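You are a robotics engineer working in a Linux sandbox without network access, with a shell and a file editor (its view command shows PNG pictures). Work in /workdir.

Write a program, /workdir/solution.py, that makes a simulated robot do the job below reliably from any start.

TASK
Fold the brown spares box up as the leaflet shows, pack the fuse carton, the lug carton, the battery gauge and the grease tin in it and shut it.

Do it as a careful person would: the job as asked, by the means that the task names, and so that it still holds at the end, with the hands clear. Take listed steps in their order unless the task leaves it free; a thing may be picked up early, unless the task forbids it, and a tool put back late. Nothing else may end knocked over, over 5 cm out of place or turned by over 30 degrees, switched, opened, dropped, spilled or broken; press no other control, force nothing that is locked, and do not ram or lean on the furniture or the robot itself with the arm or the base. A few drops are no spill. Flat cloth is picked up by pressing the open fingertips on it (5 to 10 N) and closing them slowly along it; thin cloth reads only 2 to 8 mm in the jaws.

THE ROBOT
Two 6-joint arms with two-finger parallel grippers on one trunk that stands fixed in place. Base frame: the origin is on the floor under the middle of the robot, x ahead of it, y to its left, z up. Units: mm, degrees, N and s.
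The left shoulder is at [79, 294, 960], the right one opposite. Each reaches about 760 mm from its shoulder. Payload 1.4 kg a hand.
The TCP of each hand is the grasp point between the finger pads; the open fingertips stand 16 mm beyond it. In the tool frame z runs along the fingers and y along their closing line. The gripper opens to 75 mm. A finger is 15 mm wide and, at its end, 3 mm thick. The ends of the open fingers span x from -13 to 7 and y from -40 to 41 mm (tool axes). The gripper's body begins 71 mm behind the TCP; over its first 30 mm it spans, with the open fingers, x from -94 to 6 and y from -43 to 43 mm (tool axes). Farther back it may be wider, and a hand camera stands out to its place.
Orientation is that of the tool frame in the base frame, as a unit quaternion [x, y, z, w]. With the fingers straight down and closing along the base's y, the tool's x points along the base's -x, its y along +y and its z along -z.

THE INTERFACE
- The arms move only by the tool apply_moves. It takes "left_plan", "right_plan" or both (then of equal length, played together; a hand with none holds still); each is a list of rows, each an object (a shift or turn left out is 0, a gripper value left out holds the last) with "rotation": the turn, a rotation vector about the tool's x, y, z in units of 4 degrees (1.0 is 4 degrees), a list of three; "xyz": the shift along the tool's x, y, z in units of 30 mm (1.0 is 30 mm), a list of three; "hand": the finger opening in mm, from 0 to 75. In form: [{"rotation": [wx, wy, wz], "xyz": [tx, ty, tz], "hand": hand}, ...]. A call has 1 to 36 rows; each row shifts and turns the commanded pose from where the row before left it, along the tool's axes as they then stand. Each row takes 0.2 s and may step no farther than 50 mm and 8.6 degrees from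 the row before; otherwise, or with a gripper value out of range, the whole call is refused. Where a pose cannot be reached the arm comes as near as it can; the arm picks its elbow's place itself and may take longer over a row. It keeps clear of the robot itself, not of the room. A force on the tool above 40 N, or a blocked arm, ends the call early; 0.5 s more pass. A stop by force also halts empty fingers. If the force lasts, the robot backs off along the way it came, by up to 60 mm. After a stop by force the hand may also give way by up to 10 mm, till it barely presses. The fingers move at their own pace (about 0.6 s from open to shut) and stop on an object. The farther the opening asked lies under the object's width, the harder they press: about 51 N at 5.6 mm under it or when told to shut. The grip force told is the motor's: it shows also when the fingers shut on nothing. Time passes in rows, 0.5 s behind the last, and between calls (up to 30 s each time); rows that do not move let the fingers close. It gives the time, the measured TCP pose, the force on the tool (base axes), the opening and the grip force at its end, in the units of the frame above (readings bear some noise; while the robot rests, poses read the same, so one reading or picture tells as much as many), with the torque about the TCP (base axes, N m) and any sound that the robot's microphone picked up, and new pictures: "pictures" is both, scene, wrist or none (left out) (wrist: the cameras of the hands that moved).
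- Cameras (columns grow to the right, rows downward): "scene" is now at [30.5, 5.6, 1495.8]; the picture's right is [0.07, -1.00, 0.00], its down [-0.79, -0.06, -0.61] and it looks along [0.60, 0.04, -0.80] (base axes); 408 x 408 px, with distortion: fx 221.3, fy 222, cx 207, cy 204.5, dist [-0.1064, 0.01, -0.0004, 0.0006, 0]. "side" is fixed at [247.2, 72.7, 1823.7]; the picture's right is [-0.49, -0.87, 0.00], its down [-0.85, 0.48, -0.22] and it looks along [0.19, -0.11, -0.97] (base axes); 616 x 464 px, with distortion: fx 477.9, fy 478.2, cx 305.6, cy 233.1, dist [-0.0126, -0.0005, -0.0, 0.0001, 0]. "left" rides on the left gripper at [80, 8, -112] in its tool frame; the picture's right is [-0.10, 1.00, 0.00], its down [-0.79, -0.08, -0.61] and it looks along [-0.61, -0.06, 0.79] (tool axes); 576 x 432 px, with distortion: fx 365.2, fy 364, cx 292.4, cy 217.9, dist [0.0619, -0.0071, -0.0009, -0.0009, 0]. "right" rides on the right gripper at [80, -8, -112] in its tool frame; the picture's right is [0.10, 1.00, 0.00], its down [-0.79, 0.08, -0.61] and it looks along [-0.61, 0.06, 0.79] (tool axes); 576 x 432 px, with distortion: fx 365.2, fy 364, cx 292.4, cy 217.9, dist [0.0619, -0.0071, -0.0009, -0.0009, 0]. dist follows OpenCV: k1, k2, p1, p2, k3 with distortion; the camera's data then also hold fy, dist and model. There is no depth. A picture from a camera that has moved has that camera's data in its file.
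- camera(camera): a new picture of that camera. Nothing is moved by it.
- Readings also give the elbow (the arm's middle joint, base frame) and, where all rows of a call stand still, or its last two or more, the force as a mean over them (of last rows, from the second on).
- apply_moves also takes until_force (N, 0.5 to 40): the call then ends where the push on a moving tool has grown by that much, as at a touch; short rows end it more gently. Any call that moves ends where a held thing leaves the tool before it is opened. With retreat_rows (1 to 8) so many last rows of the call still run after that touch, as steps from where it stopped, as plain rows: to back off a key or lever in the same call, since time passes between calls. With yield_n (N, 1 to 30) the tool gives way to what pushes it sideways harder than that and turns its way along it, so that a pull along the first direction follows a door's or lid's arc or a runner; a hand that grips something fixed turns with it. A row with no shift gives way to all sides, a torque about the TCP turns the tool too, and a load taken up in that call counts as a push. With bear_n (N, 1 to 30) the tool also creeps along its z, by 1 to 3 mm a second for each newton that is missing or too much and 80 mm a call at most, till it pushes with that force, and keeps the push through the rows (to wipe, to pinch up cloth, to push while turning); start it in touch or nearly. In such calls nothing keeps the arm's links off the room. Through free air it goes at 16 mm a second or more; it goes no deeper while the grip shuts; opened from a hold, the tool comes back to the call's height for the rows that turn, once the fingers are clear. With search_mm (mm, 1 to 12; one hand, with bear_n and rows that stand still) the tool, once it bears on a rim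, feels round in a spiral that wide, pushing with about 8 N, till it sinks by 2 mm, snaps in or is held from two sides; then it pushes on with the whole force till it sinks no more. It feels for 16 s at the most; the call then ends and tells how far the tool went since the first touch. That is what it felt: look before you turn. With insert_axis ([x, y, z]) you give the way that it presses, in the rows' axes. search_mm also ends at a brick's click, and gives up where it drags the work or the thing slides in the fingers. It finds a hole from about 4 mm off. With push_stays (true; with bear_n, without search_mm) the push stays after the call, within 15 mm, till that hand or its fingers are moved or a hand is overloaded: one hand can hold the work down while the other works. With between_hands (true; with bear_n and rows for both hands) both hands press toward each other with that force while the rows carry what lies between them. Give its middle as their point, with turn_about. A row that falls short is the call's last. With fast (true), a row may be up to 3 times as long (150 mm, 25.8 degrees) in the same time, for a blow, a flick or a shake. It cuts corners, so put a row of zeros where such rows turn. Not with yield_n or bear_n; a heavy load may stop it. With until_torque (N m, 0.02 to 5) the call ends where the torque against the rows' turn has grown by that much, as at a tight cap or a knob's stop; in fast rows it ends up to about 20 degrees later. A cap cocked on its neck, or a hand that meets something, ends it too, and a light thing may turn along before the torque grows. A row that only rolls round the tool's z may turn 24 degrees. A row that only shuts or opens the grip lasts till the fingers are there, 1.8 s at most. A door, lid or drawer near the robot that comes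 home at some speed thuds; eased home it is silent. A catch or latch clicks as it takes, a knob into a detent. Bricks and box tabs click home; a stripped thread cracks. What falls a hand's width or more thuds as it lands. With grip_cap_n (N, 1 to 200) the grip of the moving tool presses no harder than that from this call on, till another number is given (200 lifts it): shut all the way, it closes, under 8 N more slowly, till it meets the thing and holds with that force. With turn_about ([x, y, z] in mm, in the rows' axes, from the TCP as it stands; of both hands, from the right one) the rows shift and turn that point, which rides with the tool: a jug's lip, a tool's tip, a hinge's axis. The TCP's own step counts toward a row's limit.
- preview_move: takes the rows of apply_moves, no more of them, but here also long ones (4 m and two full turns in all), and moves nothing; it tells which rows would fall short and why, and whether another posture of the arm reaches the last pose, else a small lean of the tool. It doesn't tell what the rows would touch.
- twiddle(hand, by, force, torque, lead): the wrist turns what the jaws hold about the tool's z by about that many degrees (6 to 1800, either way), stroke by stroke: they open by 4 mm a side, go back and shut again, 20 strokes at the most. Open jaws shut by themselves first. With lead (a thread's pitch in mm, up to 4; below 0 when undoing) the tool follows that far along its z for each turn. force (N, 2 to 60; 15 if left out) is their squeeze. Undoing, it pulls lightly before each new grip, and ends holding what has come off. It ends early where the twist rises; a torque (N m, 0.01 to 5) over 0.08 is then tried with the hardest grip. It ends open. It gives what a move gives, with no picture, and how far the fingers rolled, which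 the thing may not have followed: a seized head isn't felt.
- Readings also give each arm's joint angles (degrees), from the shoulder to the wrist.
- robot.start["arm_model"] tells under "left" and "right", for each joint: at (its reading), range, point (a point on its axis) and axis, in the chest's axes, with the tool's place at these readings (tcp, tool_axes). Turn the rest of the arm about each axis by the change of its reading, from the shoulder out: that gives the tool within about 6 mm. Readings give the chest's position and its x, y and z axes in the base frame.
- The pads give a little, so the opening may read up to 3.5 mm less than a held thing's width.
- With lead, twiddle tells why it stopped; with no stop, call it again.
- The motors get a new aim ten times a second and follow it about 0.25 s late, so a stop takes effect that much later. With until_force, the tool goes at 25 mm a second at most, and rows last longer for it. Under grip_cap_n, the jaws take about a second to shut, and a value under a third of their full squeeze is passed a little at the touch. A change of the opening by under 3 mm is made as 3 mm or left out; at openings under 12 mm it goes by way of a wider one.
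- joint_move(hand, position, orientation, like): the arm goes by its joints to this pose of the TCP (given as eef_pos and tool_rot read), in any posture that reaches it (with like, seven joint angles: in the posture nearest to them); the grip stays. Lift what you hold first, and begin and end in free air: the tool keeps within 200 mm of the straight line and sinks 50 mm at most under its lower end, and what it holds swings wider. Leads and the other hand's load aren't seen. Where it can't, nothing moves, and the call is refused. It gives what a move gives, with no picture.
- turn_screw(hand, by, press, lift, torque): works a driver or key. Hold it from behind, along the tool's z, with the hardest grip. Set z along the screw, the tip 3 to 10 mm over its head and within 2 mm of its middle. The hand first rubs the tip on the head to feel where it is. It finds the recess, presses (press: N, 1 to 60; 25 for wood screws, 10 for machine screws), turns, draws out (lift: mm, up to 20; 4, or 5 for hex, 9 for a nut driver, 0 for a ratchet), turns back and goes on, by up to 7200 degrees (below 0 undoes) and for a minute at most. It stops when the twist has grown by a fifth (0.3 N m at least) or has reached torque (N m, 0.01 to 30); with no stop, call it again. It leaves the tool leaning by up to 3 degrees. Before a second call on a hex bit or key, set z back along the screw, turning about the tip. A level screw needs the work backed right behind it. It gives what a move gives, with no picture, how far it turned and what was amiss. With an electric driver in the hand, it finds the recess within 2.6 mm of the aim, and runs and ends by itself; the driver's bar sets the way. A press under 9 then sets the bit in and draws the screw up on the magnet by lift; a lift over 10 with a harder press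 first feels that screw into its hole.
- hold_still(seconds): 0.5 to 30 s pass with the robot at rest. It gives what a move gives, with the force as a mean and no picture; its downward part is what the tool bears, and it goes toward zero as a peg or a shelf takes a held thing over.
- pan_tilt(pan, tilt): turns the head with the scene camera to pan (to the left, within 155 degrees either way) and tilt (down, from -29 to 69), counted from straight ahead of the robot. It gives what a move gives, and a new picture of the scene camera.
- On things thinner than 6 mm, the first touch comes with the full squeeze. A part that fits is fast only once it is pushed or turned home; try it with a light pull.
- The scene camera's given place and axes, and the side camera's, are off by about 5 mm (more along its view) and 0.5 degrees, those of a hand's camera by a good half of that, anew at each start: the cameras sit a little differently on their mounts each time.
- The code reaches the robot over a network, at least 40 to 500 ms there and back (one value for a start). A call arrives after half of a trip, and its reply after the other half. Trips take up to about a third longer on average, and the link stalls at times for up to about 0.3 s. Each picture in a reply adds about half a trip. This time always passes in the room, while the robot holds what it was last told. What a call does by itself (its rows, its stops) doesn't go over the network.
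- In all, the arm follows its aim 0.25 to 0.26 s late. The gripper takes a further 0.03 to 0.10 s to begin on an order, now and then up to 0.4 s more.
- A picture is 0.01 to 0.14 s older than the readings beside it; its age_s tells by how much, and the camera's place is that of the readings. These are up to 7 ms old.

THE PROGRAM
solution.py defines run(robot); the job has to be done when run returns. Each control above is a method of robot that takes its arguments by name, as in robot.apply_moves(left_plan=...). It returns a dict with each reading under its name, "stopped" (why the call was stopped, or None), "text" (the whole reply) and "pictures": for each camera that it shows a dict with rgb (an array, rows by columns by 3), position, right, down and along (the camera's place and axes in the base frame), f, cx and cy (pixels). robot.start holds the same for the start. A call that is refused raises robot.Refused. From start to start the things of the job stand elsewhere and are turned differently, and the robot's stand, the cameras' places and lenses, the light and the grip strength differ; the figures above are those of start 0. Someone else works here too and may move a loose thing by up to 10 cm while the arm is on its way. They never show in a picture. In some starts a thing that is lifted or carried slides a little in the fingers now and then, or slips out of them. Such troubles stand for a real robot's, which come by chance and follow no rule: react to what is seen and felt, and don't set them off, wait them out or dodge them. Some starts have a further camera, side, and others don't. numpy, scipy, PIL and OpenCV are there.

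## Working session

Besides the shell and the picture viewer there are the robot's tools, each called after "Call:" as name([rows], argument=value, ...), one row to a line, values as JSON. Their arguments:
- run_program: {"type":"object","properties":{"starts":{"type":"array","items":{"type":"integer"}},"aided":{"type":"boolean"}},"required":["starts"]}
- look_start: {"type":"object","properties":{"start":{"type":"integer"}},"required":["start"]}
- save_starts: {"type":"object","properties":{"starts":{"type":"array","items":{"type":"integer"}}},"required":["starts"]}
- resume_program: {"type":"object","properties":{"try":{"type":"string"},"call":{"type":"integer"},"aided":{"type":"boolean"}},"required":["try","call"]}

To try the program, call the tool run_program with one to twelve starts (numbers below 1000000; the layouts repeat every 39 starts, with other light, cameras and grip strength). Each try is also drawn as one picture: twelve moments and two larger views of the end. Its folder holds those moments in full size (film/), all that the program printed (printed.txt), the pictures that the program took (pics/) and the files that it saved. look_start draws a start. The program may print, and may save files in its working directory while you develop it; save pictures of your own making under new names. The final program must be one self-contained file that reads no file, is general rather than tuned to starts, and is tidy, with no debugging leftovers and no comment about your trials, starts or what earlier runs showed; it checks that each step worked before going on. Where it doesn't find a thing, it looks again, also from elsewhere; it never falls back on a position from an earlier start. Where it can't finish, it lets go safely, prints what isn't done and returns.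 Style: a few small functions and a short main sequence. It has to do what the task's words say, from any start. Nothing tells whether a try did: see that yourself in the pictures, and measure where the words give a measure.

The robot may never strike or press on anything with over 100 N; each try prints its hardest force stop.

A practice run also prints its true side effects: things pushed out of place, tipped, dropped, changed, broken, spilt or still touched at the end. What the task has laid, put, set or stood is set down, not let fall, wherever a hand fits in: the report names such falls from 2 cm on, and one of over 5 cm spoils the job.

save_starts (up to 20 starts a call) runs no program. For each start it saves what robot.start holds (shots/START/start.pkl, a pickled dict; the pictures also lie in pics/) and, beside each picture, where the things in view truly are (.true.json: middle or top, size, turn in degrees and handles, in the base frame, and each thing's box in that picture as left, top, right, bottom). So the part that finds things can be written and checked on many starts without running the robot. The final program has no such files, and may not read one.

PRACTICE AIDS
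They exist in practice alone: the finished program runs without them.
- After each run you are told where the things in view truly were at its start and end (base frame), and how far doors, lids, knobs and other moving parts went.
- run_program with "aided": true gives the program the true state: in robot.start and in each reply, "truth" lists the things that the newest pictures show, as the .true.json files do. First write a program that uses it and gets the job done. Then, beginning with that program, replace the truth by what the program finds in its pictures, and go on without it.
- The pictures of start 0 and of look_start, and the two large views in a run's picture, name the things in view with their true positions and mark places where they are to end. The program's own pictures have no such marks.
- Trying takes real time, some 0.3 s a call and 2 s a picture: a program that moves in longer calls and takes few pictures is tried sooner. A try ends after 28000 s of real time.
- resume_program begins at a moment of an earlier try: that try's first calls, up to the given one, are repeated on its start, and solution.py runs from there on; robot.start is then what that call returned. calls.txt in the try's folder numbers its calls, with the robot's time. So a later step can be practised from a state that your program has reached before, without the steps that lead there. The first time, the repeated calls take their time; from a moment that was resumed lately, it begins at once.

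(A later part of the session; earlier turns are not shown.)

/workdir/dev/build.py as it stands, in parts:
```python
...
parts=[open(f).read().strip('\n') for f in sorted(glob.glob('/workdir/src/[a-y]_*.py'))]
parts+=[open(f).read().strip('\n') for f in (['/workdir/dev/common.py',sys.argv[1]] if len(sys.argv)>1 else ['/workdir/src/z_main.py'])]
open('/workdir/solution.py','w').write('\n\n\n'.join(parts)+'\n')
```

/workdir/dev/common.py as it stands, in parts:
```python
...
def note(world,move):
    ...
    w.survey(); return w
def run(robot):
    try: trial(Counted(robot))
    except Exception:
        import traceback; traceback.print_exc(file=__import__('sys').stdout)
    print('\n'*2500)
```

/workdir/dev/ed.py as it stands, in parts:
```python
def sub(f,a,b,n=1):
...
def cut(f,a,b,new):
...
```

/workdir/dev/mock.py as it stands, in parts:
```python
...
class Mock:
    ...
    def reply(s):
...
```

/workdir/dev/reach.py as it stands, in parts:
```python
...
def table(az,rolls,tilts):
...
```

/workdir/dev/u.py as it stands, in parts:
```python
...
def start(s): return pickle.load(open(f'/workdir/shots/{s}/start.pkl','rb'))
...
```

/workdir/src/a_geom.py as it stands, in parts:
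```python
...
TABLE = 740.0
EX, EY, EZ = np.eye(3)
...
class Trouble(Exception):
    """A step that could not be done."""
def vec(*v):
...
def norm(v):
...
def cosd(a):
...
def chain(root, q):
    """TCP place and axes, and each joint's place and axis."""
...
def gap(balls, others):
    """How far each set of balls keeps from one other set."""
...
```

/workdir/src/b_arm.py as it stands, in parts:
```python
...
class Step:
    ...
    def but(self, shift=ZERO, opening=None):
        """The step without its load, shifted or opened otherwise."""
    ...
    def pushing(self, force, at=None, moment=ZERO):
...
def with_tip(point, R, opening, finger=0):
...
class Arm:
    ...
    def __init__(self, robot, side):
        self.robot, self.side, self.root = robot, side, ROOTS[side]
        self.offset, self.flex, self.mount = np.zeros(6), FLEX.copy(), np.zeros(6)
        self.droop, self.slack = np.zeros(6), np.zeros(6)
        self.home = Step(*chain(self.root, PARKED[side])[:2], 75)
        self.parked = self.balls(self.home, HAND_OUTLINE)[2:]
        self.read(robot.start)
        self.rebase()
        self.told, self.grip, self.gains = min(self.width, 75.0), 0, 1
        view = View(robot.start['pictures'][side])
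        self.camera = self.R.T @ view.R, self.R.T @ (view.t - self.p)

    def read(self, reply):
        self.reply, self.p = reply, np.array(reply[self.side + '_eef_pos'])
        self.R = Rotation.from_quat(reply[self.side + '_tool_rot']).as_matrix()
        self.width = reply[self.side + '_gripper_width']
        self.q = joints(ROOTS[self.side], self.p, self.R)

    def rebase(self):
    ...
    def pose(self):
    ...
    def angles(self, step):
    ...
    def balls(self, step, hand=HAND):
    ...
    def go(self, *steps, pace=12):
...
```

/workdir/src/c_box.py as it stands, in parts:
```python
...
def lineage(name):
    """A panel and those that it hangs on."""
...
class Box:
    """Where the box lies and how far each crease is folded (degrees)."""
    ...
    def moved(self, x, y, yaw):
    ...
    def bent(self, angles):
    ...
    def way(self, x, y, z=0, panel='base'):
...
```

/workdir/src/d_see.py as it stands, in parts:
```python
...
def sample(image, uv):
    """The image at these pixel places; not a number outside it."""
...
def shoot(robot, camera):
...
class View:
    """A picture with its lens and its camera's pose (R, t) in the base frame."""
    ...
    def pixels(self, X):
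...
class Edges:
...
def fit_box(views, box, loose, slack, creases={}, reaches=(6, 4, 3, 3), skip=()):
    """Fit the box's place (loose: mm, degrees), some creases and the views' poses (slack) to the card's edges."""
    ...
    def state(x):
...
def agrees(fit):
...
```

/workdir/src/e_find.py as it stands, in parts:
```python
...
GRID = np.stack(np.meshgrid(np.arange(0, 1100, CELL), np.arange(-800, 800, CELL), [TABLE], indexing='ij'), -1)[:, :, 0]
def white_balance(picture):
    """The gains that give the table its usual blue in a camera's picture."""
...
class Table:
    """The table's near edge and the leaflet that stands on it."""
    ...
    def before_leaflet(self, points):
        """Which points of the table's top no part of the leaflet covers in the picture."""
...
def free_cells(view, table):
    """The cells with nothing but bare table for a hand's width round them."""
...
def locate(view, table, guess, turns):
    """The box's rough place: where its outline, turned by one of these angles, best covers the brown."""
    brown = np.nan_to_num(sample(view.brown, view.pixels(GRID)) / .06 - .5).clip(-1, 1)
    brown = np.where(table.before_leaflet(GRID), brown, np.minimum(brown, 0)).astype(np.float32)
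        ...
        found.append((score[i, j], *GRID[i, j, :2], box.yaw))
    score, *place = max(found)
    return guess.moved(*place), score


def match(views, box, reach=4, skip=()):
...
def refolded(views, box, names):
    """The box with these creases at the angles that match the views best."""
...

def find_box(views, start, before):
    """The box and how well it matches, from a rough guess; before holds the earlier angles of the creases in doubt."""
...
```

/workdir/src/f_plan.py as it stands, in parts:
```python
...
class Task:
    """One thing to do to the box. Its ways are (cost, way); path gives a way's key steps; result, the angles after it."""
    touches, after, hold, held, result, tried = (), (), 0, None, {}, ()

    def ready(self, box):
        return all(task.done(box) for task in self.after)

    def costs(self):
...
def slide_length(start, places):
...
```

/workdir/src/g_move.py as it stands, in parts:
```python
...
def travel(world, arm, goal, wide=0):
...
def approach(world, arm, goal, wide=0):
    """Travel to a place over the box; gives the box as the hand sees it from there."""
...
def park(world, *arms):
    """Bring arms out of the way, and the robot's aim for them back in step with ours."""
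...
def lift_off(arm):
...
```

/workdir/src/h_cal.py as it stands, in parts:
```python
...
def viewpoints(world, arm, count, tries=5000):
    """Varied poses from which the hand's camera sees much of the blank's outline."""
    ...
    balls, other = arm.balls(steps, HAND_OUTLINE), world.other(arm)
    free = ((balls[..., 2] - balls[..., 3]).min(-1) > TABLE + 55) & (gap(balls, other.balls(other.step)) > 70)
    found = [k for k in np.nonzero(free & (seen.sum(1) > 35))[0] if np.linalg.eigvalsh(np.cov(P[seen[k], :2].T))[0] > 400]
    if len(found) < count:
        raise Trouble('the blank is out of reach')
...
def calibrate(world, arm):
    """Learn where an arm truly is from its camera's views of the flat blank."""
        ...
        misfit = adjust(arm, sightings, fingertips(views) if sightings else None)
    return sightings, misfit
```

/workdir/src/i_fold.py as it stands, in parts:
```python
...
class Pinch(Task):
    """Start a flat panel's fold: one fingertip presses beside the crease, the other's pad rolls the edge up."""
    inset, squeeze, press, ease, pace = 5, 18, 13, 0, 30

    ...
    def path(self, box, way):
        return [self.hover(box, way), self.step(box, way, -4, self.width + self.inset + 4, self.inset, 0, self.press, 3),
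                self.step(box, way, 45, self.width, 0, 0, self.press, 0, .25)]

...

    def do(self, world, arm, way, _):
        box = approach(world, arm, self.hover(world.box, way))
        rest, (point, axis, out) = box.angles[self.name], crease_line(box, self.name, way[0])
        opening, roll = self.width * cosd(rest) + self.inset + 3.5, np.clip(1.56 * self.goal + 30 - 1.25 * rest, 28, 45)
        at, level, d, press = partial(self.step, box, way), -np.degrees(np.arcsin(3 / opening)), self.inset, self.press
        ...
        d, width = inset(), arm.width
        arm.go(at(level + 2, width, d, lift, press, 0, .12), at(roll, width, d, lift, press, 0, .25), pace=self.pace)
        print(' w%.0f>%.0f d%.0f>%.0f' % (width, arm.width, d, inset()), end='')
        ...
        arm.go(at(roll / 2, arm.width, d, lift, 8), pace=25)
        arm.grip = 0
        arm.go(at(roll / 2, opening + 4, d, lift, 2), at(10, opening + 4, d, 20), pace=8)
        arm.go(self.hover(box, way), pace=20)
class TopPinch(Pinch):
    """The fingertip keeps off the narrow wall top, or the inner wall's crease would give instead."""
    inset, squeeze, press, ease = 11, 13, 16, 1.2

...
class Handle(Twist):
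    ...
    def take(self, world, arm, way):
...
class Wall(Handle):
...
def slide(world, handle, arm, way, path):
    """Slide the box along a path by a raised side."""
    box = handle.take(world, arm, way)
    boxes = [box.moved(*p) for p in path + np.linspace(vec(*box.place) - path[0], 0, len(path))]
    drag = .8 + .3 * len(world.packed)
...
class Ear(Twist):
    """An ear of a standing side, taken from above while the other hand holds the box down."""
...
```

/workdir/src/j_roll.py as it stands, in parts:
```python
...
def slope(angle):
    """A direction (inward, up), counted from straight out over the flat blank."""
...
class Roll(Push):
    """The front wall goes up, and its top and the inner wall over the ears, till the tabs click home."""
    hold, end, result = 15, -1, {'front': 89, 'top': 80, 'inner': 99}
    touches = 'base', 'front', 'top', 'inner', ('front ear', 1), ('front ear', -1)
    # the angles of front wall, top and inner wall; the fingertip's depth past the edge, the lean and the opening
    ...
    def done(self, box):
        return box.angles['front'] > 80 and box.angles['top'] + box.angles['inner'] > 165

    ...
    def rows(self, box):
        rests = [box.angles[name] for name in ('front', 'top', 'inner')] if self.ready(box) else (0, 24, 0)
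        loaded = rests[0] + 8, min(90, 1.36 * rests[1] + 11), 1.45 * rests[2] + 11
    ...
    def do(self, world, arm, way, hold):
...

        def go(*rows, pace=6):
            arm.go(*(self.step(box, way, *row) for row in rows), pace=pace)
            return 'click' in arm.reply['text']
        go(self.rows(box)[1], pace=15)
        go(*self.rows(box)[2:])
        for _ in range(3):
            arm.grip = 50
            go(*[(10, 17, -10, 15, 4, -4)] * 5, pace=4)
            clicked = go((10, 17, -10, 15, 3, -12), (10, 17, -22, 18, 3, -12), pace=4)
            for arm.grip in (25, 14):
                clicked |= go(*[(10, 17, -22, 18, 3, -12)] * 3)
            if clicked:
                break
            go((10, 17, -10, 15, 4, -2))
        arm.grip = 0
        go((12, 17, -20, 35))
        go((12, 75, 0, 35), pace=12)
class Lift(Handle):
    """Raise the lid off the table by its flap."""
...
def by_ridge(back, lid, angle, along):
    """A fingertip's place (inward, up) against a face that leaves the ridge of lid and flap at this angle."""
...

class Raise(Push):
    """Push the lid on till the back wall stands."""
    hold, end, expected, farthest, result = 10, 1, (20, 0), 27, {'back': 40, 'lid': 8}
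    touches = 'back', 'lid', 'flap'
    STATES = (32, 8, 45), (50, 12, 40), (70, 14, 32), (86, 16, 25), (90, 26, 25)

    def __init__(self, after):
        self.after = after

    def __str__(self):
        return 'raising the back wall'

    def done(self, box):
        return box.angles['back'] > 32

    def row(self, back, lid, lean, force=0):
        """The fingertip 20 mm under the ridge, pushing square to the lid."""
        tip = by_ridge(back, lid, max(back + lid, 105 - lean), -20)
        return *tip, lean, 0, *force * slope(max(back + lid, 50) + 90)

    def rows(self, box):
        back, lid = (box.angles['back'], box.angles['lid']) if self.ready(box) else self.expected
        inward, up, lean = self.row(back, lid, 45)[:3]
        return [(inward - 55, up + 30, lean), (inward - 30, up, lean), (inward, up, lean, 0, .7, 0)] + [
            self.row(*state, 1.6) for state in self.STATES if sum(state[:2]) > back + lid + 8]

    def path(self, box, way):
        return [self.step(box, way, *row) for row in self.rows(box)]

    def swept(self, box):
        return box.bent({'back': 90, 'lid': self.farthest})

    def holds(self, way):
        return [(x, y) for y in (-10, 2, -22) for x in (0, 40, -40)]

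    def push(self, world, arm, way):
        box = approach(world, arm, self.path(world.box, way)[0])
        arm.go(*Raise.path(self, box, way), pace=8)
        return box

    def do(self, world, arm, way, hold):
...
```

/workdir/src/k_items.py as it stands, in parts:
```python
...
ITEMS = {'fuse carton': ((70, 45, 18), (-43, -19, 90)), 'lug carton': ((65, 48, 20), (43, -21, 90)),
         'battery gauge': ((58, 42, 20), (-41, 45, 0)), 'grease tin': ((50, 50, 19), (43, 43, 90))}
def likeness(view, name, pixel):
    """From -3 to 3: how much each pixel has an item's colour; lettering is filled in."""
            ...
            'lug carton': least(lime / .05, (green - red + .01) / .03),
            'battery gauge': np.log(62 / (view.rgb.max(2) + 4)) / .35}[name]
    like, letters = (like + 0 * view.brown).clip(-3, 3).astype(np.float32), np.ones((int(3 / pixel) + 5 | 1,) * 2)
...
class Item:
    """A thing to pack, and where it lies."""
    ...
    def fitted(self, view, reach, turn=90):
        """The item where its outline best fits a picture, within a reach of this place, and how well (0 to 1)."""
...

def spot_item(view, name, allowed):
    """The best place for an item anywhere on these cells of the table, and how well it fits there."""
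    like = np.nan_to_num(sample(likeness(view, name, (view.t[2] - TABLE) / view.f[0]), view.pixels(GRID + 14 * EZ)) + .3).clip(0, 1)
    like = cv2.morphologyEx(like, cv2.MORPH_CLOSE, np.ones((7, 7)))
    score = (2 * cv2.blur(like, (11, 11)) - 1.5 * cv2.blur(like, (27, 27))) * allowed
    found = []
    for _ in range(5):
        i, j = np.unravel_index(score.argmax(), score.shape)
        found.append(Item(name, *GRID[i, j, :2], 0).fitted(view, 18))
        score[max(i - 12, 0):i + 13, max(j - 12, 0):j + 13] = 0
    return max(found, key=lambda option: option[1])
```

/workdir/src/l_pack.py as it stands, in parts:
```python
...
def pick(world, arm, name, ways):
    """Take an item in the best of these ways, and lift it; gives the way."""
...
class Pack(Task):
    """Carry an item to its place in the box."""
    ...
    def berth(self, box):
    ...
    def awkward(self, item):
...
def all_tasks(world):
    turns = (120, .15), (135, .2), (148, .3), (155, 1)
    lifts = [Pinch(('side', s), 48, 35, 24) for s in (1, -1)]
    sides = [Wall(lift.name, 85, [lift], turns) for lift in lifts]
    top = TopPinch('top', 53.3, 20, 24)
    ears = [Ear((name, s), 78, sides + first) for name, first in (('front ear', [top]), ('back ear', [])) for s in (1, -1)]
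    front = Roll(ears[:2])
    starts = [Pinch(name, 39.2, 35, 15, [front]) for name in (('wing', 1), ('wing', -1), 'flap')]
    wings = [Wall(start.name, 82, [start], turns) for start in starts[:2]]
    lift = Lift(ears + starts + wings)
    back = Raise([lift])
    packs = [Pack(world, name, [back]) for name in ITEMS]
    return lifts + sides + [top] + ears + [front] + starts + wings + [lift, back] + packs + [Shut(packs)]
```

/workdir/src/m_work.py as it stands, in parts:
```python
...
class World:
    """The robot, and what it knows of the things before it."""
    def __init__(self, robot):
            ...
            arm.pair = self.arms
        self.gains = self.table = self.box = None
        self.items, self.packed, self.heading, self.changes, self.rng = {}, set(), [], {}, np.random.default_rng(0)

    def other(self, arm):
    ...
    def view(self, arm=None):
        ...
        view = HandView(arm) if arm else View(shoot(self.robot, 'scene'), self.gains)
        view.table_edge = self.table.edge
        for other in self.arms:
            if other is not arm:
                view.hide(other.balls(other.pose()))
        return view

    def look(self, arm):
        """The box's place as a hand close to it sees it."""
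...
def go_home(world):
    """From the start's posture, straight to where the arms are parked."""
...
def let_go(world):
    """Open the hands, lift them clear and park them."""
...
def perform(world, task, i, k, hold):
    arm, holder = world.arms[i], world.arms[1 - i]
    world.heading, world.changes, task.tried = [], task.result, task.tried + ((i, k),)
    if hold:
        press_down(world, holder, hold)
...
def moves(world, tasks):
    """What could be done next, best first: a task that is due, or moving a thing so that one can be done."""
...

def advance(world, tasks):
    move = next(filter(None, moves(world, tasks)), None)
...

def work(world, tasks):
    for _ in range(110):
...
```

```bash
cd /workdir && python3 - <<'E'
exec(open('/workdir/dev/ed.py').read())
# ---- finding
cut('e_find.py',"def find_box(",None,'''def settled(views, guess, skip):
    views = list(map(copy, views))
    box = fit_box(views, guess, (10, 3), (1, .2), reaches=(16, 10, 6, 4, 3), skip=skip)
    return match(views, box, 3, skip), box, views


def find_box(views, table, guess, before):
    """The box in these views (the head's first), or None; before holds the earlier angles of the creases in doubt."""
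    for span in (21, 180):
        rough = locate(views[0], table, guess, range(-span, span + 1, 3))
        _, box, seen = max((settled(views, start, before) for start in (guess, rough)), key=lambda option: option[0])
        box = max((refolded(seen, start, before) for start in (box, box.bent(before))[:1 + (len(before) > 1)]),
                  key=partial(match, seen))
        limbs = {lineage(name)[-2] for name in before}
        raised = {name: angle for name, angle in box.angles.items() if abs(angle) > 3}
        box = fit_box(seen, box, (3, 1), (1, .2), {n: 3 for n in {**raised, **before} if limbs & set(lineage(n))})
        if agrees(box):
            return box
        before = {**{name: guess.angles[name] for name in raised}, **before}
''')
sub('e_find.py',"    score, *place = max(found)\n    return guess.moved(*place), score","    return guess.moved(*max(found)[1:])")
# ---- tasks
sub('f_plan.py',"""    touches, after, hold, held, result, tried = (), (), 0, None, {}, ()

    def ready(self, box):
        return all(task.done(box) for task in self.after)
""","""    touches, after, hold, held, result, tried, tries, finished = (), (), 0, None, {}, (), 4, False

    def ready(self):
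        return all(task.finished for task in self.after)
""")
import re,glob
for f in glob.glob('/workdir/src/*.py'):
    s=open(f).read(); t=re.sub(r'\.ready\((world\.)?box\)','.ready()',s)
    if t!=s: open(f,'w').write(t)
sub('i_fold.py',"inset, squeeze, press, ease, pace = 5, 18, 13, 0, 30","inset, squeeze, press, roll, ease, tries = 5, 20, 14, 49, 0, 14")
sub('i_fold.py',"self.step(box, way, 45, self.width, 0, 0, self.press, 0, .25)]","self.step(box, way, self.roll, self.width, 0, 0, self.press, 0, .25)]")
sub('i_fold.py',"opening, roll = self.width * cosd(rest) + self.inset + 3.5, np.clip(1.56 * self.goal + 30 - 1.25 * rest, 28, 45)","opening, roll = self.width * cosd(rest) + self.inset + 3.5, self.roll if rest < 26 else 30")
sub('i_fold.py',"pace=self.pace)","pace=80)")
sub('i_fold.py',"inset, squeeze, press, ease = 11, 13, 16, 1.2","inset, squeeze, press, roll, ease = 9, 15, 16, 43, .8")
cut('l_pack.py',"    lifts = [Pinch(",None,'''    lifts = [Pinch(('side', s), 48, 35, 24) for s in (1, -1)]
    sides = [Wall(lift.name, 85, [lift], turns) for lift in lifts]
    ears = [Ear((name, s), 78, sides) for name in ('front ear', 'back ear') for s in (1, -1)]
    top = TopPinch('top', 53.3, 17, 24, ears[:2])
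    front = Roll([top])
    starts = [Pinch(name, 39.2, 33, 15, [front]) for name in (('wing', 1), ('wing', -1), 'flap')]
    wings = [Wall(start.name, 82, [start], turns) for start in starts[:2]]
    lift = Lift(ears + starts + wings)
    back = Raise([lift])
    packs = [Pack(world, name, [back]) for name in ITEMS]
    return lifts + sides + ears + [top, front] + starts + wings + [lift, back] + packs + [Shut(packs)]
''')
# ---- roll: the click
sub('b_arm.py',"        self.width = reply[self.side + '_gripper_width']\n","        self.width = reply[self.side + '_gripper_width']\n        self.clicked |= 'click' in reply['text']\n")
sub('b_arm.py',"        self.droop, self.slack = np.zeros(6), np.zeros(6)\n","        self.droop, self.slack, self.clicked = np.zeros(6), np.zeros(6), False\n")
sub('j_roll.py',"hold, end, result = 15, -1, {'front': 89, 'top': 80, 'inner': 99}\n    touches = 'base', 'front', 'top', 'inner', ('front ear', 1), ('front ear', -1)",
"hold, end, result = 15, -1, {'front': 90, 'top': 81, 'inner': 99, ('front ear', 1): 90, ('front ear', -1): 90}\n    touches = 'base', *result")
sub('j_roll.py',"box.angles['top'] + box.angles['inner'] > 165","box.angles['top'] + box.angles['inner'] > 120")
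cut('j_roll.py',"        def go(*rows, pace=6):","        arm.grip = 0\n        go((12, 17, -20, 35))",'''        def go(*rows, pace=6):
            arm.go(*(self.step(box, way, *row) for row in rows), pace=pace)
        go(self.rows(box)[1], pace=15)
        go(*self.rows(box)[2:])
        arm.clicked = False
        for _ in range(3):
            arm.grip = 50
            go(*[(10, 17, -10, 15, 4, -4)] * 5, pace=4)
            go((10, 17, -10, 15, 3, -12), (10, 17, -22, 18, 3, -12), pace=4)
            for arm.grip in (25, 14):
                go(*[(10, 17, -22, 18, 3, -12)] * 3)
            if arm.clicked:
                world.before = {}
                break
            go((10, 17, -10, 15, 4, -2))
''')
sub('j_roll.py',"else (0, 24, 0)","else (0, 19, 0)")
cut('j_roll.py',"class Raise(Push):",None,'''class Raise(Push):
    """Push the lid on till the back wall stands."""
    hold, end, expected, farthest, result = 10, 1, (20, 0), 116, {'back': 40, 'lid': 8}
    touches = 'back', 'lid', 'flap'
    # the lid's angle from the table, and the hand's lean
    STATES = (40, 45), (62, 40), (84, 32), (102, 25), (116, 25)

    def __init__(self, after):
        self.after = after

    def __str__(self):
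        return 'raising the back wall'

    def done(self, box):
        return box.angles['back'] > 32

    def rests(self, box):
        return vec(box.angles['back'], box.angles['lid']) if self.ready() else vec(*self.expected)

    def creases(self, box, angle, most=90):
        """How the back wall and the lid share an angle when the lid is pushed."""
        rests = self.rests(box)
        gives = (.56 * rests + 17) * (1, .8)
        back = min(most, angle - rests[1] - gives[1] * np.clip((angle - rests.sum()) / gives.sum(), 0, 1))
        return back, angle - back

    def row(self, box, angle, lean, force=0):
        """The fingertip 20 mm under the ridge, pushing square to the lid."""
        tip = by_ridge(*self.creases(box, angle), max(angle, 105 - lean), -20)
        return *tip, lean, 0, *force * slope(max(angle, 50) + 90)

    def rows(self, box):
        rest = self.rests(box).sum()
        inward, up, lean = self.row(box, rest, np.interp(rest, *zip(*self.STATES)))[:3]
        return [(inward - 55, up + 30, lean), (inward - 30, up, lean), (inward, up, lean, 0, .7, 0)] + [
            self.row(box, *state, 1.6) for state in self.STATES if state[0] > rest + 8]

    def path(self, box, way):
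        return [self.step(box, way, *row) for row in self.rows(box)]

    def swept(self, box):
        return box.bent(dict(zip(('back', 'lid'), self.creases(box, self.farthest))))

    def holds(self, way):
        return [(x, y) for y in (-10, 2, -22) for x in (0, 40, -40)]

    def push(self, world, arm, way):
        box = approach(world, arm, self.path(world.box, way)[0])
        arm.go(*Raise.path(self, box, way), pace=8)
        return box

    def do(self, world, arm, way, hold):
        box = self.push(world, arm, way)
        arm.go(*(self.step(box, way, *self.row(box, *state)) for state in self.STATES[3:0:-1]))
        arm.go(arm.step.but(box.way(0, 45, 15)))


class Shut(Raise):
    """Bring the lid down with one finger on it and one on its flap, which that finger tucks in."""
    touches = 'back', 'lid', 'flap', 'top', 'inner', 'front', ('wing', 1), ('wing', -1)
    expected, farthest, held, result = (40, 7), 125, -4, {'back': 88, 'lid': 93, 'flap': 86}
    # the angles of lid, back wall and flap; the fingertips' places ahead of and behind the ridge; the force
    DOWN = [(117, 90, 60, 25, 14, 1.2, 1), (123, 90, 66, 25, 14, .3, 3.5), (135, 90, 68, 25, 18, 0, 2.7),
            (150, 88, 72, 27, 34, -.7, 3), (158, 86, 78, 29, 48, -1.5, 3.3), (164, 86, 85, 29, 62, -2, 4)]

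    def __str__(self):
        return 'shutting the lid'

    def done(self, box):
        return box.angles['back'] + box.angles['lid'] > 172

    def astride(self, box, angle, back, flap, ahead, behind, push, down):
        creases = self.creases(box, angle, back)
        front, rear = by_ridge(*creases, angle + flap, ahead), by_ridge(*creases, angle, -behind)
        return *front, np.degrees(np.arctan2(*(front - rear)[::-1])), norm(front - rear) - 3, push, -down

    def path(self, box, way):
        return super().path(box, way) + [self.step(box, way, *self.astride(box, *state)) for state in self.DOWN]

    def holds(self, way):
        return [(x, y, 19) for y in (-20, -34) for x in (-32, 32, -48, 48)]

    def do(self, world, arm, way, hold):
        box, holder, rear = self.push(world, arm, way), world.other(arm), way[1]
        steps = self.path(box, way)[-len(self.DOWN):]
        arm.go(*steps[:2], pace=6)
        probe(world, arm, box, rear)
        holder.go(holder.step.but(), pace=4)
        holder.go(holder.step.back(55))
        world.box = self.swept(box)
        park(world, holder)
        probe(world, arm, box, rear)
        arm.go(*steps[2:4], pace=6)
        probe(world, arm, box, rear)
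        arm.go(steps[4], pace=6)
        probe(world, arm, box, rear)
        arm.go(steps[5], pace=6)
        probe(world, arm, box, rear)
        tip = arm.pose().tip(rear)

        def press(R, opening, force):
            arm.go(with_tip(tip, R, opening, rear).pushing(force, tip), pace=4)
            return arm.pose().tip(rear)
        for opening in np.arange(arm.step.opening, 40, -3.2):
            reached = press(arm.step.R, opening, box.way(0, 2, -10))
            probe(world, arm, box, rear)
            if reached[2] < TABLE + 63:
                break
        else:
            arm.go(steps[-1], steps[-3], steps[-4].but(box.way(0, -40, 25)), pace=8)
            raise Trouble('the flap did not go in')
        tip, rolled = reached, self.step(box, way, 0, 0, 15).R
        press(rolled, opening, -9 * EZ)
        press(rolled, 0, -9 * EZ)
        probe(world, arm, box, rear)
        lift_off(arm)
''')
# ---- items
sub('k_items.py',"'battery gauge': np.log(62 / (view.rgb.max(2) + 4)) / .35}[name]","'battery gauge': np.log((62 + 33 * (1.5 - abs(red - blue) / .04).clip(0, 1)) / (view.rgb.max(2) + 4)) / .35}[name]")
cut('k_items.py',"def spot_item(",None,'''def spot_item(view, name, allowed):
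    """The best place for an item anywhere on these cells of the table, and how well it fits there."""
    like = likeness(view, name, (view.t[2] - TABLE) / view.f[0])
    like = np.nan_to_num(sample(like, view.pixels(GRID + 14 * EZ)) + .3).clip(0, 1)
    like = cv2.morphologyEx(like, cv2.MORPH_CLOSE, np.ones((7, 7)))
    score, found = (2 * cv2.blur(like, (11, 11)) - 1.5 * cv2.blur(like, (27, 27))) * allowed, []
    for _ in range(5):
        i, j = np.unravel_index(score.argmax(), score.shape)
        found.append(Item(name, *GRID[i, j, :2], 0).fitted(view, 18))
        score[max(i - 12, 0):i + 13, max(j - 12, 0):j + 13] = 0
    return max(found, key=lambda option: option[1])


def find_item(views, table, name, last):
    """An item where it was last seen, or else anywhere in these views; None if it is not seen."""
    options = itertools.chain((last.fitted(view, 12, 30) for view in views[:1] if last),
                              (spot_item(view, name, table.before_leaflet(GRID)) for view in views))
    return next((item for item, fit in options if fit > .66), None)
''')
sub('h_cal.py',"(gap(balls, other.balls(other.step)) > 70)\n","(gap(balls, other.balls(other.step)) > 70)\n    free &= box.gap(balls) > 50\n")
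# ---- world
sub('m_work.py',"self.gains = self.table = self.box = None\n        self.items, self.packed, self.heading, self.changes, self.rng","self.gains = self.head = self.table = self.box = self.free = None\n        self.items, self.packed, self.heading, self.before, self.rng")
sub('m_work.py',"        view.table_edge = self.table.edge\n","        view.table_edge = self.table.edge\n        if self.head and not arm:\n            view.R, view.t = self.head\n")
sub('m_work.py',"    def look(self, arm):",'''    def views(self):
        return [self.view()] + [self.view(arm) for arm in self.arms]

    def more_views(self):
        """Pictures from hands held over the box."""
        views = []
        for arm in self.arms:
            for step in viewpoints(self, arm, 3):
                travel(self, arm, step)
                views.append(self.view(arm))
            park(self, arm)
        return views

    def survey(self):
        """Find the box, its folds and the items anew, with the arms parked."""
        views = self.views()
        box = find_box(views, self.table, self.box, self.before) or find_box(self.views(), self.table, self.box, self.before)
        if not box:
            raise Trouble('the box cannot be made out')
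        self.box, self.before, self.free = box, {}, free_cells(views[0], self.table)
        for name in [name for name in ITEMS if name not in self.packed]:
            last = self.items.get(name)
            item = find_item(views, self.table, name, last) or last or find_item(self.more_views(), self.table, name, last)
            if not item:
                raise Trouble('the %s is nowhere to be seen' % name)
            self.items[name] = item
            if Pack(self, name, []).holds_already(item):
                self.packed.add(self.items.pop(name).name)

    def look(self, arm):''')
sub('l_pack.py',"    def do(self, world, arm, way, _):\n        pick(",'''    def holds_already(self, item):
        """Whether the item lies in the box: at its place, or where no hand can get at it."""
        box = self.world.box
        off, place = item.place - self.berth(box).place, (vec(item.x, item.y, 0) - box.t) @ box.R
        return (abs(place[:2]) < (85, 62)).all() and (norm(off[:2]) < 12 or self.awkward(item))

    def do(self, world, arm, way, _):
        pick(''')
sub('m_work.py',"    world.heading, world.changes, task.tried = [], task.result, task.tried + ((i, k),)\n","    world.heading, task.tried = [], task.tried + ((i, k),)\n    world.before = {name: world.box.angles[name] for name in task.result}\n")
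sub('i_fold.py',"    box = handle.take(world, arm, way)\n    boxes","    world.before = {handle.name: world.box.angles[handle.name]}\n    box = handle.take(world, arm, way).bent({handle.name: max(45, world.before[handle.name])})\n    boxes")
cut('m_work.py',"def work(world, tasks):",None,'''def unfinished(world, tasks):
    """The tasks that are neither seen to be done nor overtaken by a later one that is."""
    for task in reversed(tasks):
        task.finished = task.done(world.box) or any(later.finished for later in tasks if task in later.after)
    return [task for task in tasks if not task.finished]


def work(world, tasks):
    """Look, do the next thing that is due, and look again; what goes wrong is tried anew."""
    for _ in range(120):
        world.survey()
        pending = unfinished(world, tasks)
        if not pending or any(len(task.tried) >= task.tries for task in pending):
            return
        move = next(filter(None, moves(world, pending)), None)
        if not move:
            raise Trouble('the arms cannot reach for ' + str(pending[0]))
        note(world, move)
        try:
            move()
        except Trouble as trouble:
            print(' again:', trouble, end='')
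            let_go(world)
''')
cut('m_work.py',"def advance(","def unfinished","")
open('/workdir/src/n_start.py','w').write('''def find_blank(world):
    """Find the flat blank in the head's picture, and set that camera's pose by it."""
    for _ in range(3):
        world.head = None
        view = world.view()
        rough = locate(view, world.table, Box(400, 0, 0), range(-180, 180, 3))
        world.box = fit_box([view], rough, (10, 3), (5, .5), reaches=(8, 6, 4, 3, 3))
        world.head = view.R, view.t
        if agrees(world.box) and world.box.support > 120:
            return
    raise Trouble('the blank is not to be seen')


def prepare(world):
    """Find the table, the blank and the items, and learn where the arms truly are."""
    picture = shoot(world.robot, 'scene')
    world.gains = white_balance(picture)
    world.table = Table(View(picture, world.gains))
    find_blank(world)
    view = world.view()
    world.items = {name: item for name in ITEMS for item in [find_item([view], world.table, name, None)] if item}
    for arm in world.arms:
        arm.gains = white_balance(shoot(world.robot, arm.side))
        for _ in range(3):
            lay = vec(*world.box.place)
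            misfit = calibrate(world, arm)
            world.box = find_box([world.view()], world.table, world.box, {}) or world.box
            if misfit < 1.5 and slide_length(lay, vec(*world.box.place)) < 6:
                break
        else:
            raise Trouble('the %s arm could not be calibrated' % arm.side)
''')
open('/workdir/src/z_main.py','w').write('''def run(robot):
    world = World(robot)
    tasks = all_tasks(world)
    try:
        go_home(world)
        prepare(world)
        work(world, tasks)
    except Trouble as trouble:
        print('Stopped:', trouble)
    try:
        let_go(world)
    except Trouble as trouble:
        print('The arms could not be parked:', trouble)
    left = [str(task) for task in tasks if not task.finished]
    print('Not done: ' + ', '.join(left) if left else 'The box is folded, packed and shut.')
''')
sub('h_cal.py',"    return sightings, misfit","    return misfit if len(sightings) > 5 else np.inf")
E
grep -h "^left 1\|^right 1\|^left [0-9]\|^right [0-9]" runs/068*/printed.txt | cut -c1-200; cat dev/build.py; cat dev/o1.py
```

```text
left 12 0.71 off [ 0.4 -1.6 -0.2 -3.2 -1.8  4.7] mount [-2.6 -0.5  2.4 -0.1 -0.3 -0.2] [-9.6  0.4 -0.8] res [2.  0.9 1.7 0.5 0.7 0.3]
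right 12 0.73 off [-1.1 -0.6 -0.6  0.7  2.5  0.4] mount [ 1.7 -0.5  1.3  0.1 -0.5 -0. ] [ 5.1 -0.5 -1.1] res [1.7 1.1 1.2 0.5 0.5 0.1]
left 12 0.55 off [ 0.3 -1.2 -0.4 -4.5  0.4 -2.4] mount [ 0.3  0.3  4.2 -0.3 -0.3  0. ] [-18.4  -1.3   0.3] res [2.9 0.9 1.  0.3 0.4 0.2]
right 12 0.50 off [-0.6 -0.9 -0.2 -0.2  1.5  0.3] mount [ 1.7  1.3 -3.3 -0.3 -0.2 -0. ] [ 3.5 -0.8 -1.6] res [1.8 1.1 1.2 0.5 0.5 0.2]
left 12 0.59 off [-0.4 -1.1 -0.2  1.7 -0.1 -3.2] mount [-1.   1.7 -1.4  0.2  0.2  0.2] [13.2  6.5 -4. ] res [1.1 0.6 2.3 0.2 0.3 0.2]
right 12 0.51 off [-0.  -0.6 -0.5  0.4 -1.4 -0.3] mount [ 1.8 -0.4 -1.8  0.   0.1 -0.1] [ 1.5  4.5 -1.3] res [1.3 1.3 1.3 0.5 0.2 0.2]
left 12 0.76 off [-0.1 -0.8  0.1  1.9  0.   2.1] mount [ 0.6 -1.   4.7 -0.1 -0.3 -0.3] [16.3 -1.7  1. ] res [1.4 2.3 1.7 0.7 0.5 0.2]
right 12 0.44 off [-0.1 -0.8 -0.8  4.6 -0.8  3.9] mount [ 1.7  4.7  2.1 -0.2 -0.5 -0.2] [16.1 -0.4 -4.7] res [1.3 1.4 0.7 0.4 0.3 0.2]
left 12 0.49 off [-0.9 -1.  -0.3 -1.1  2.3  3.1] mount [ 0.8  1.5 -1.2 -0.3  0.  -0.1] [ 1.2 -4.8 -0.4] res [2.3 1.8 1.6 0.4 0.4 0.2]
right 12 0.77 off [-0.6 -0.9 -0.5 -2.2 -0.4 -1.2] mount [-0.3  0.5 -2.6  0.  -0.  -0.3] [-9.   3.5  0.9] res [1.7 0.7 2.1 0.2 0.9 0.3]
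left 12 0.49 off [-0.1 -0.9 -0.7 -1.2  1.8  2.3] mount [ 6.3 -0.3 -0.9  0.2 -0.  -0.2] [-4.  -5.1  0. ] res [0.8 1.  1.3 0.3 0.4 0.3]
right 12 0.64 off [-0.1 -1.1  0.2 -0.8 -0.8 -0.8] mount [ 1.3 -0.2 -0.6 -0.3 -0.5  0. ] [1.4 2.3 0.2] res [2.  2.  1.1 0.7 0.6 0.2]
left 11 0.37 off [-0.1 -0.9 -1.1 -2.8 -0.6 -2.4] mount [-2.1  1.9  0.1 -0.3 -0.2  0.2] [-11.3   4.3  -0.8] res [0.9 1.  0.8 0.3 0.3 0.1]
right 12 0.59 off [ 0.3 -0.9 -0.9  2.6 -1.2  0.8] mount [-2.1 -1.9  6.9 -0.2 -0.1 -0.1] [ 9.7 -1.1 -5.7] res [1.1 0.7 1.9 0.2 0.5 0.3]
left 12 0.81 off [-0.9 -0.4  0.5  1.   1.5  2.9] mount [ 1.1  0.5  0.8 -0.   0.   0.4] [13.1  0.4  2.9] res [1.6 1.5 2.2 0.6 0.7 0.2]
right 12 0.61 off [-0.8 -0.6 -0.7  0.7  0.   2.3] mount [ 0.3  1.8  0.5 -0.3 -0.1  0.1] [ 2.3  1.6 -2.4] res [0.9 0.9 1.5 0.2 0.5 0.2]
import glob,sys
parts=[open(f).read().strip('\n') for f in sorted(glob.glob('/workdir/src/[a-y]_*.py'))]
parts+=[open(f).read().strip('\n') for f in (['/workdir/dev/common.py',sys.argv[1]] if len(sys.argv)>1 else ['/workdir/src/z_main.py'])]
open('/workdir/solution.py','w').write('\n\n\n'.join(parts)+'\n')
# offline dry run of the planner on the saved layouts
exec(open('S.py').read()); import u,time
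exec(open('common.py').read())
class Rb:
    def __init__(s,st): s.start=st
def make(s):
    st=u.start(s); w=World(Rb(st)); pic=st['pictures']['scene']; v=View(pic,white_balance(pic))
    for a in w.arms:
        B=a.balls(a.pose()); B[-6:,3]=55; v.hide(B); a.step=a.home
    w.table=Table(v); tr=u.truth(s); tb=tr['brown spares box']; w.box=Box(*tb['centre'][:2],tb['yaw'])
    w.items={n:Item(n,*tr[n]['centre'][:2],tr[n]['yaw']) for n in ITEM_NAMES if n in tr}; return w
def effect(t,way):
    if isinstance(t,Pinch): return {t.name:t.goal+5}
    if isinstance(t,Wall):
        return {t.name:89,**({(e,t.name[1]):-30 for e in('front ear','back ear')} if t.name[0]=='side' else {})}
    if isinstance(t,Ear): return {t.name:84}
    if isinstance(t,Roll): return dict(front=90,top=81,inner=98)
    if isinstance(t,Lift): return dict(back=19,flap=46)
    if isinstance(t,Shut): return dict(back=88,lid=92,flap=87)
    if isinstance(t,Raise): return dict(back=40,lid=7)
    t.world.packed.add(t.name); del t.world.items[t.name]; return {}
def free(w):
    g=GRID.reshape(-1,3); ok=(w.box.gap(with_radii(g,60)[:,None])>0)&(gap(with_radii(g,50)[:,None],w.item_balls())>0)&(abs(g[:,1])<560)&(g[:,0]>w.table.edge+62)&w.table.before_leaflet(g+60*EX)
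    w.free=ok.reshape(GRID.shape[:2])
def dry(s):
    w=make(s); log=[]; t0=time.time(); rng=np.random.default_rng(s); nd=0; tasks=all_tasks(w)
    try:
        for it in range(N):
            P=[t for t in tasks if not t.done(w.box)]
            if not P: break
            free(w); m=next(filter(None,moves(w,P)),None)
            if not m: raise Trouble(str(P[0]))
            f,a=m.func,m.args
            if f is perform:
                t=a[1]; way=t.ways[a[3]][1]; log.append({Raise:'U',Pack:'K'}.get(type(t),type(t).__name__[0]) if not(isinstance(t,Ear) and way[2]*t.s*t.f<0) else 'e'); w.box=w.box.bent(effect(t,way))
            elif f is set_aside: w.items[a[3].name]=a[3]; log.append('(%s %d,%d)'%(a[3].name[:3],a[3].x,a[3].y))
            elif f is tow and a[2].tip()[2]>TABLE+10:
                it=min(w.items.values(),key=lambda i:norm(i.place[:2]-a[2].tip()[:2])); w.items[it.name]=Item(it.name,*(it.place+a[3])); log.append('(TOW %s %d,%d)'%(it.name[:3],it.x,it.y))
            else:
                nd+=1; p=a[-1][-1] if f is slide else vec(*w.box.place)+a[3]; log.append(('T' if f is tow else '.')+('[%d,%d,%d]'%tuple(p) if V else ''))
                w.box=w.box.moved(*(p+rng.normal(size=3)*(4,4,1.5)))
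        else: log.append('LOOP')
    except Trouble as e: log.append(' FAIL '+str(e)[:30])
    globals()['W']=w
    print(s,'e%d'%w.table.edge,'%.0fs'%(time.time()-t0),'nd%d'%nd,''.join(log),flush=True)
N=50; V=len(sys.argv)<5
if __name__=='__main__':
    for s in map(int,sys.argv[1:]): dry(s)
```

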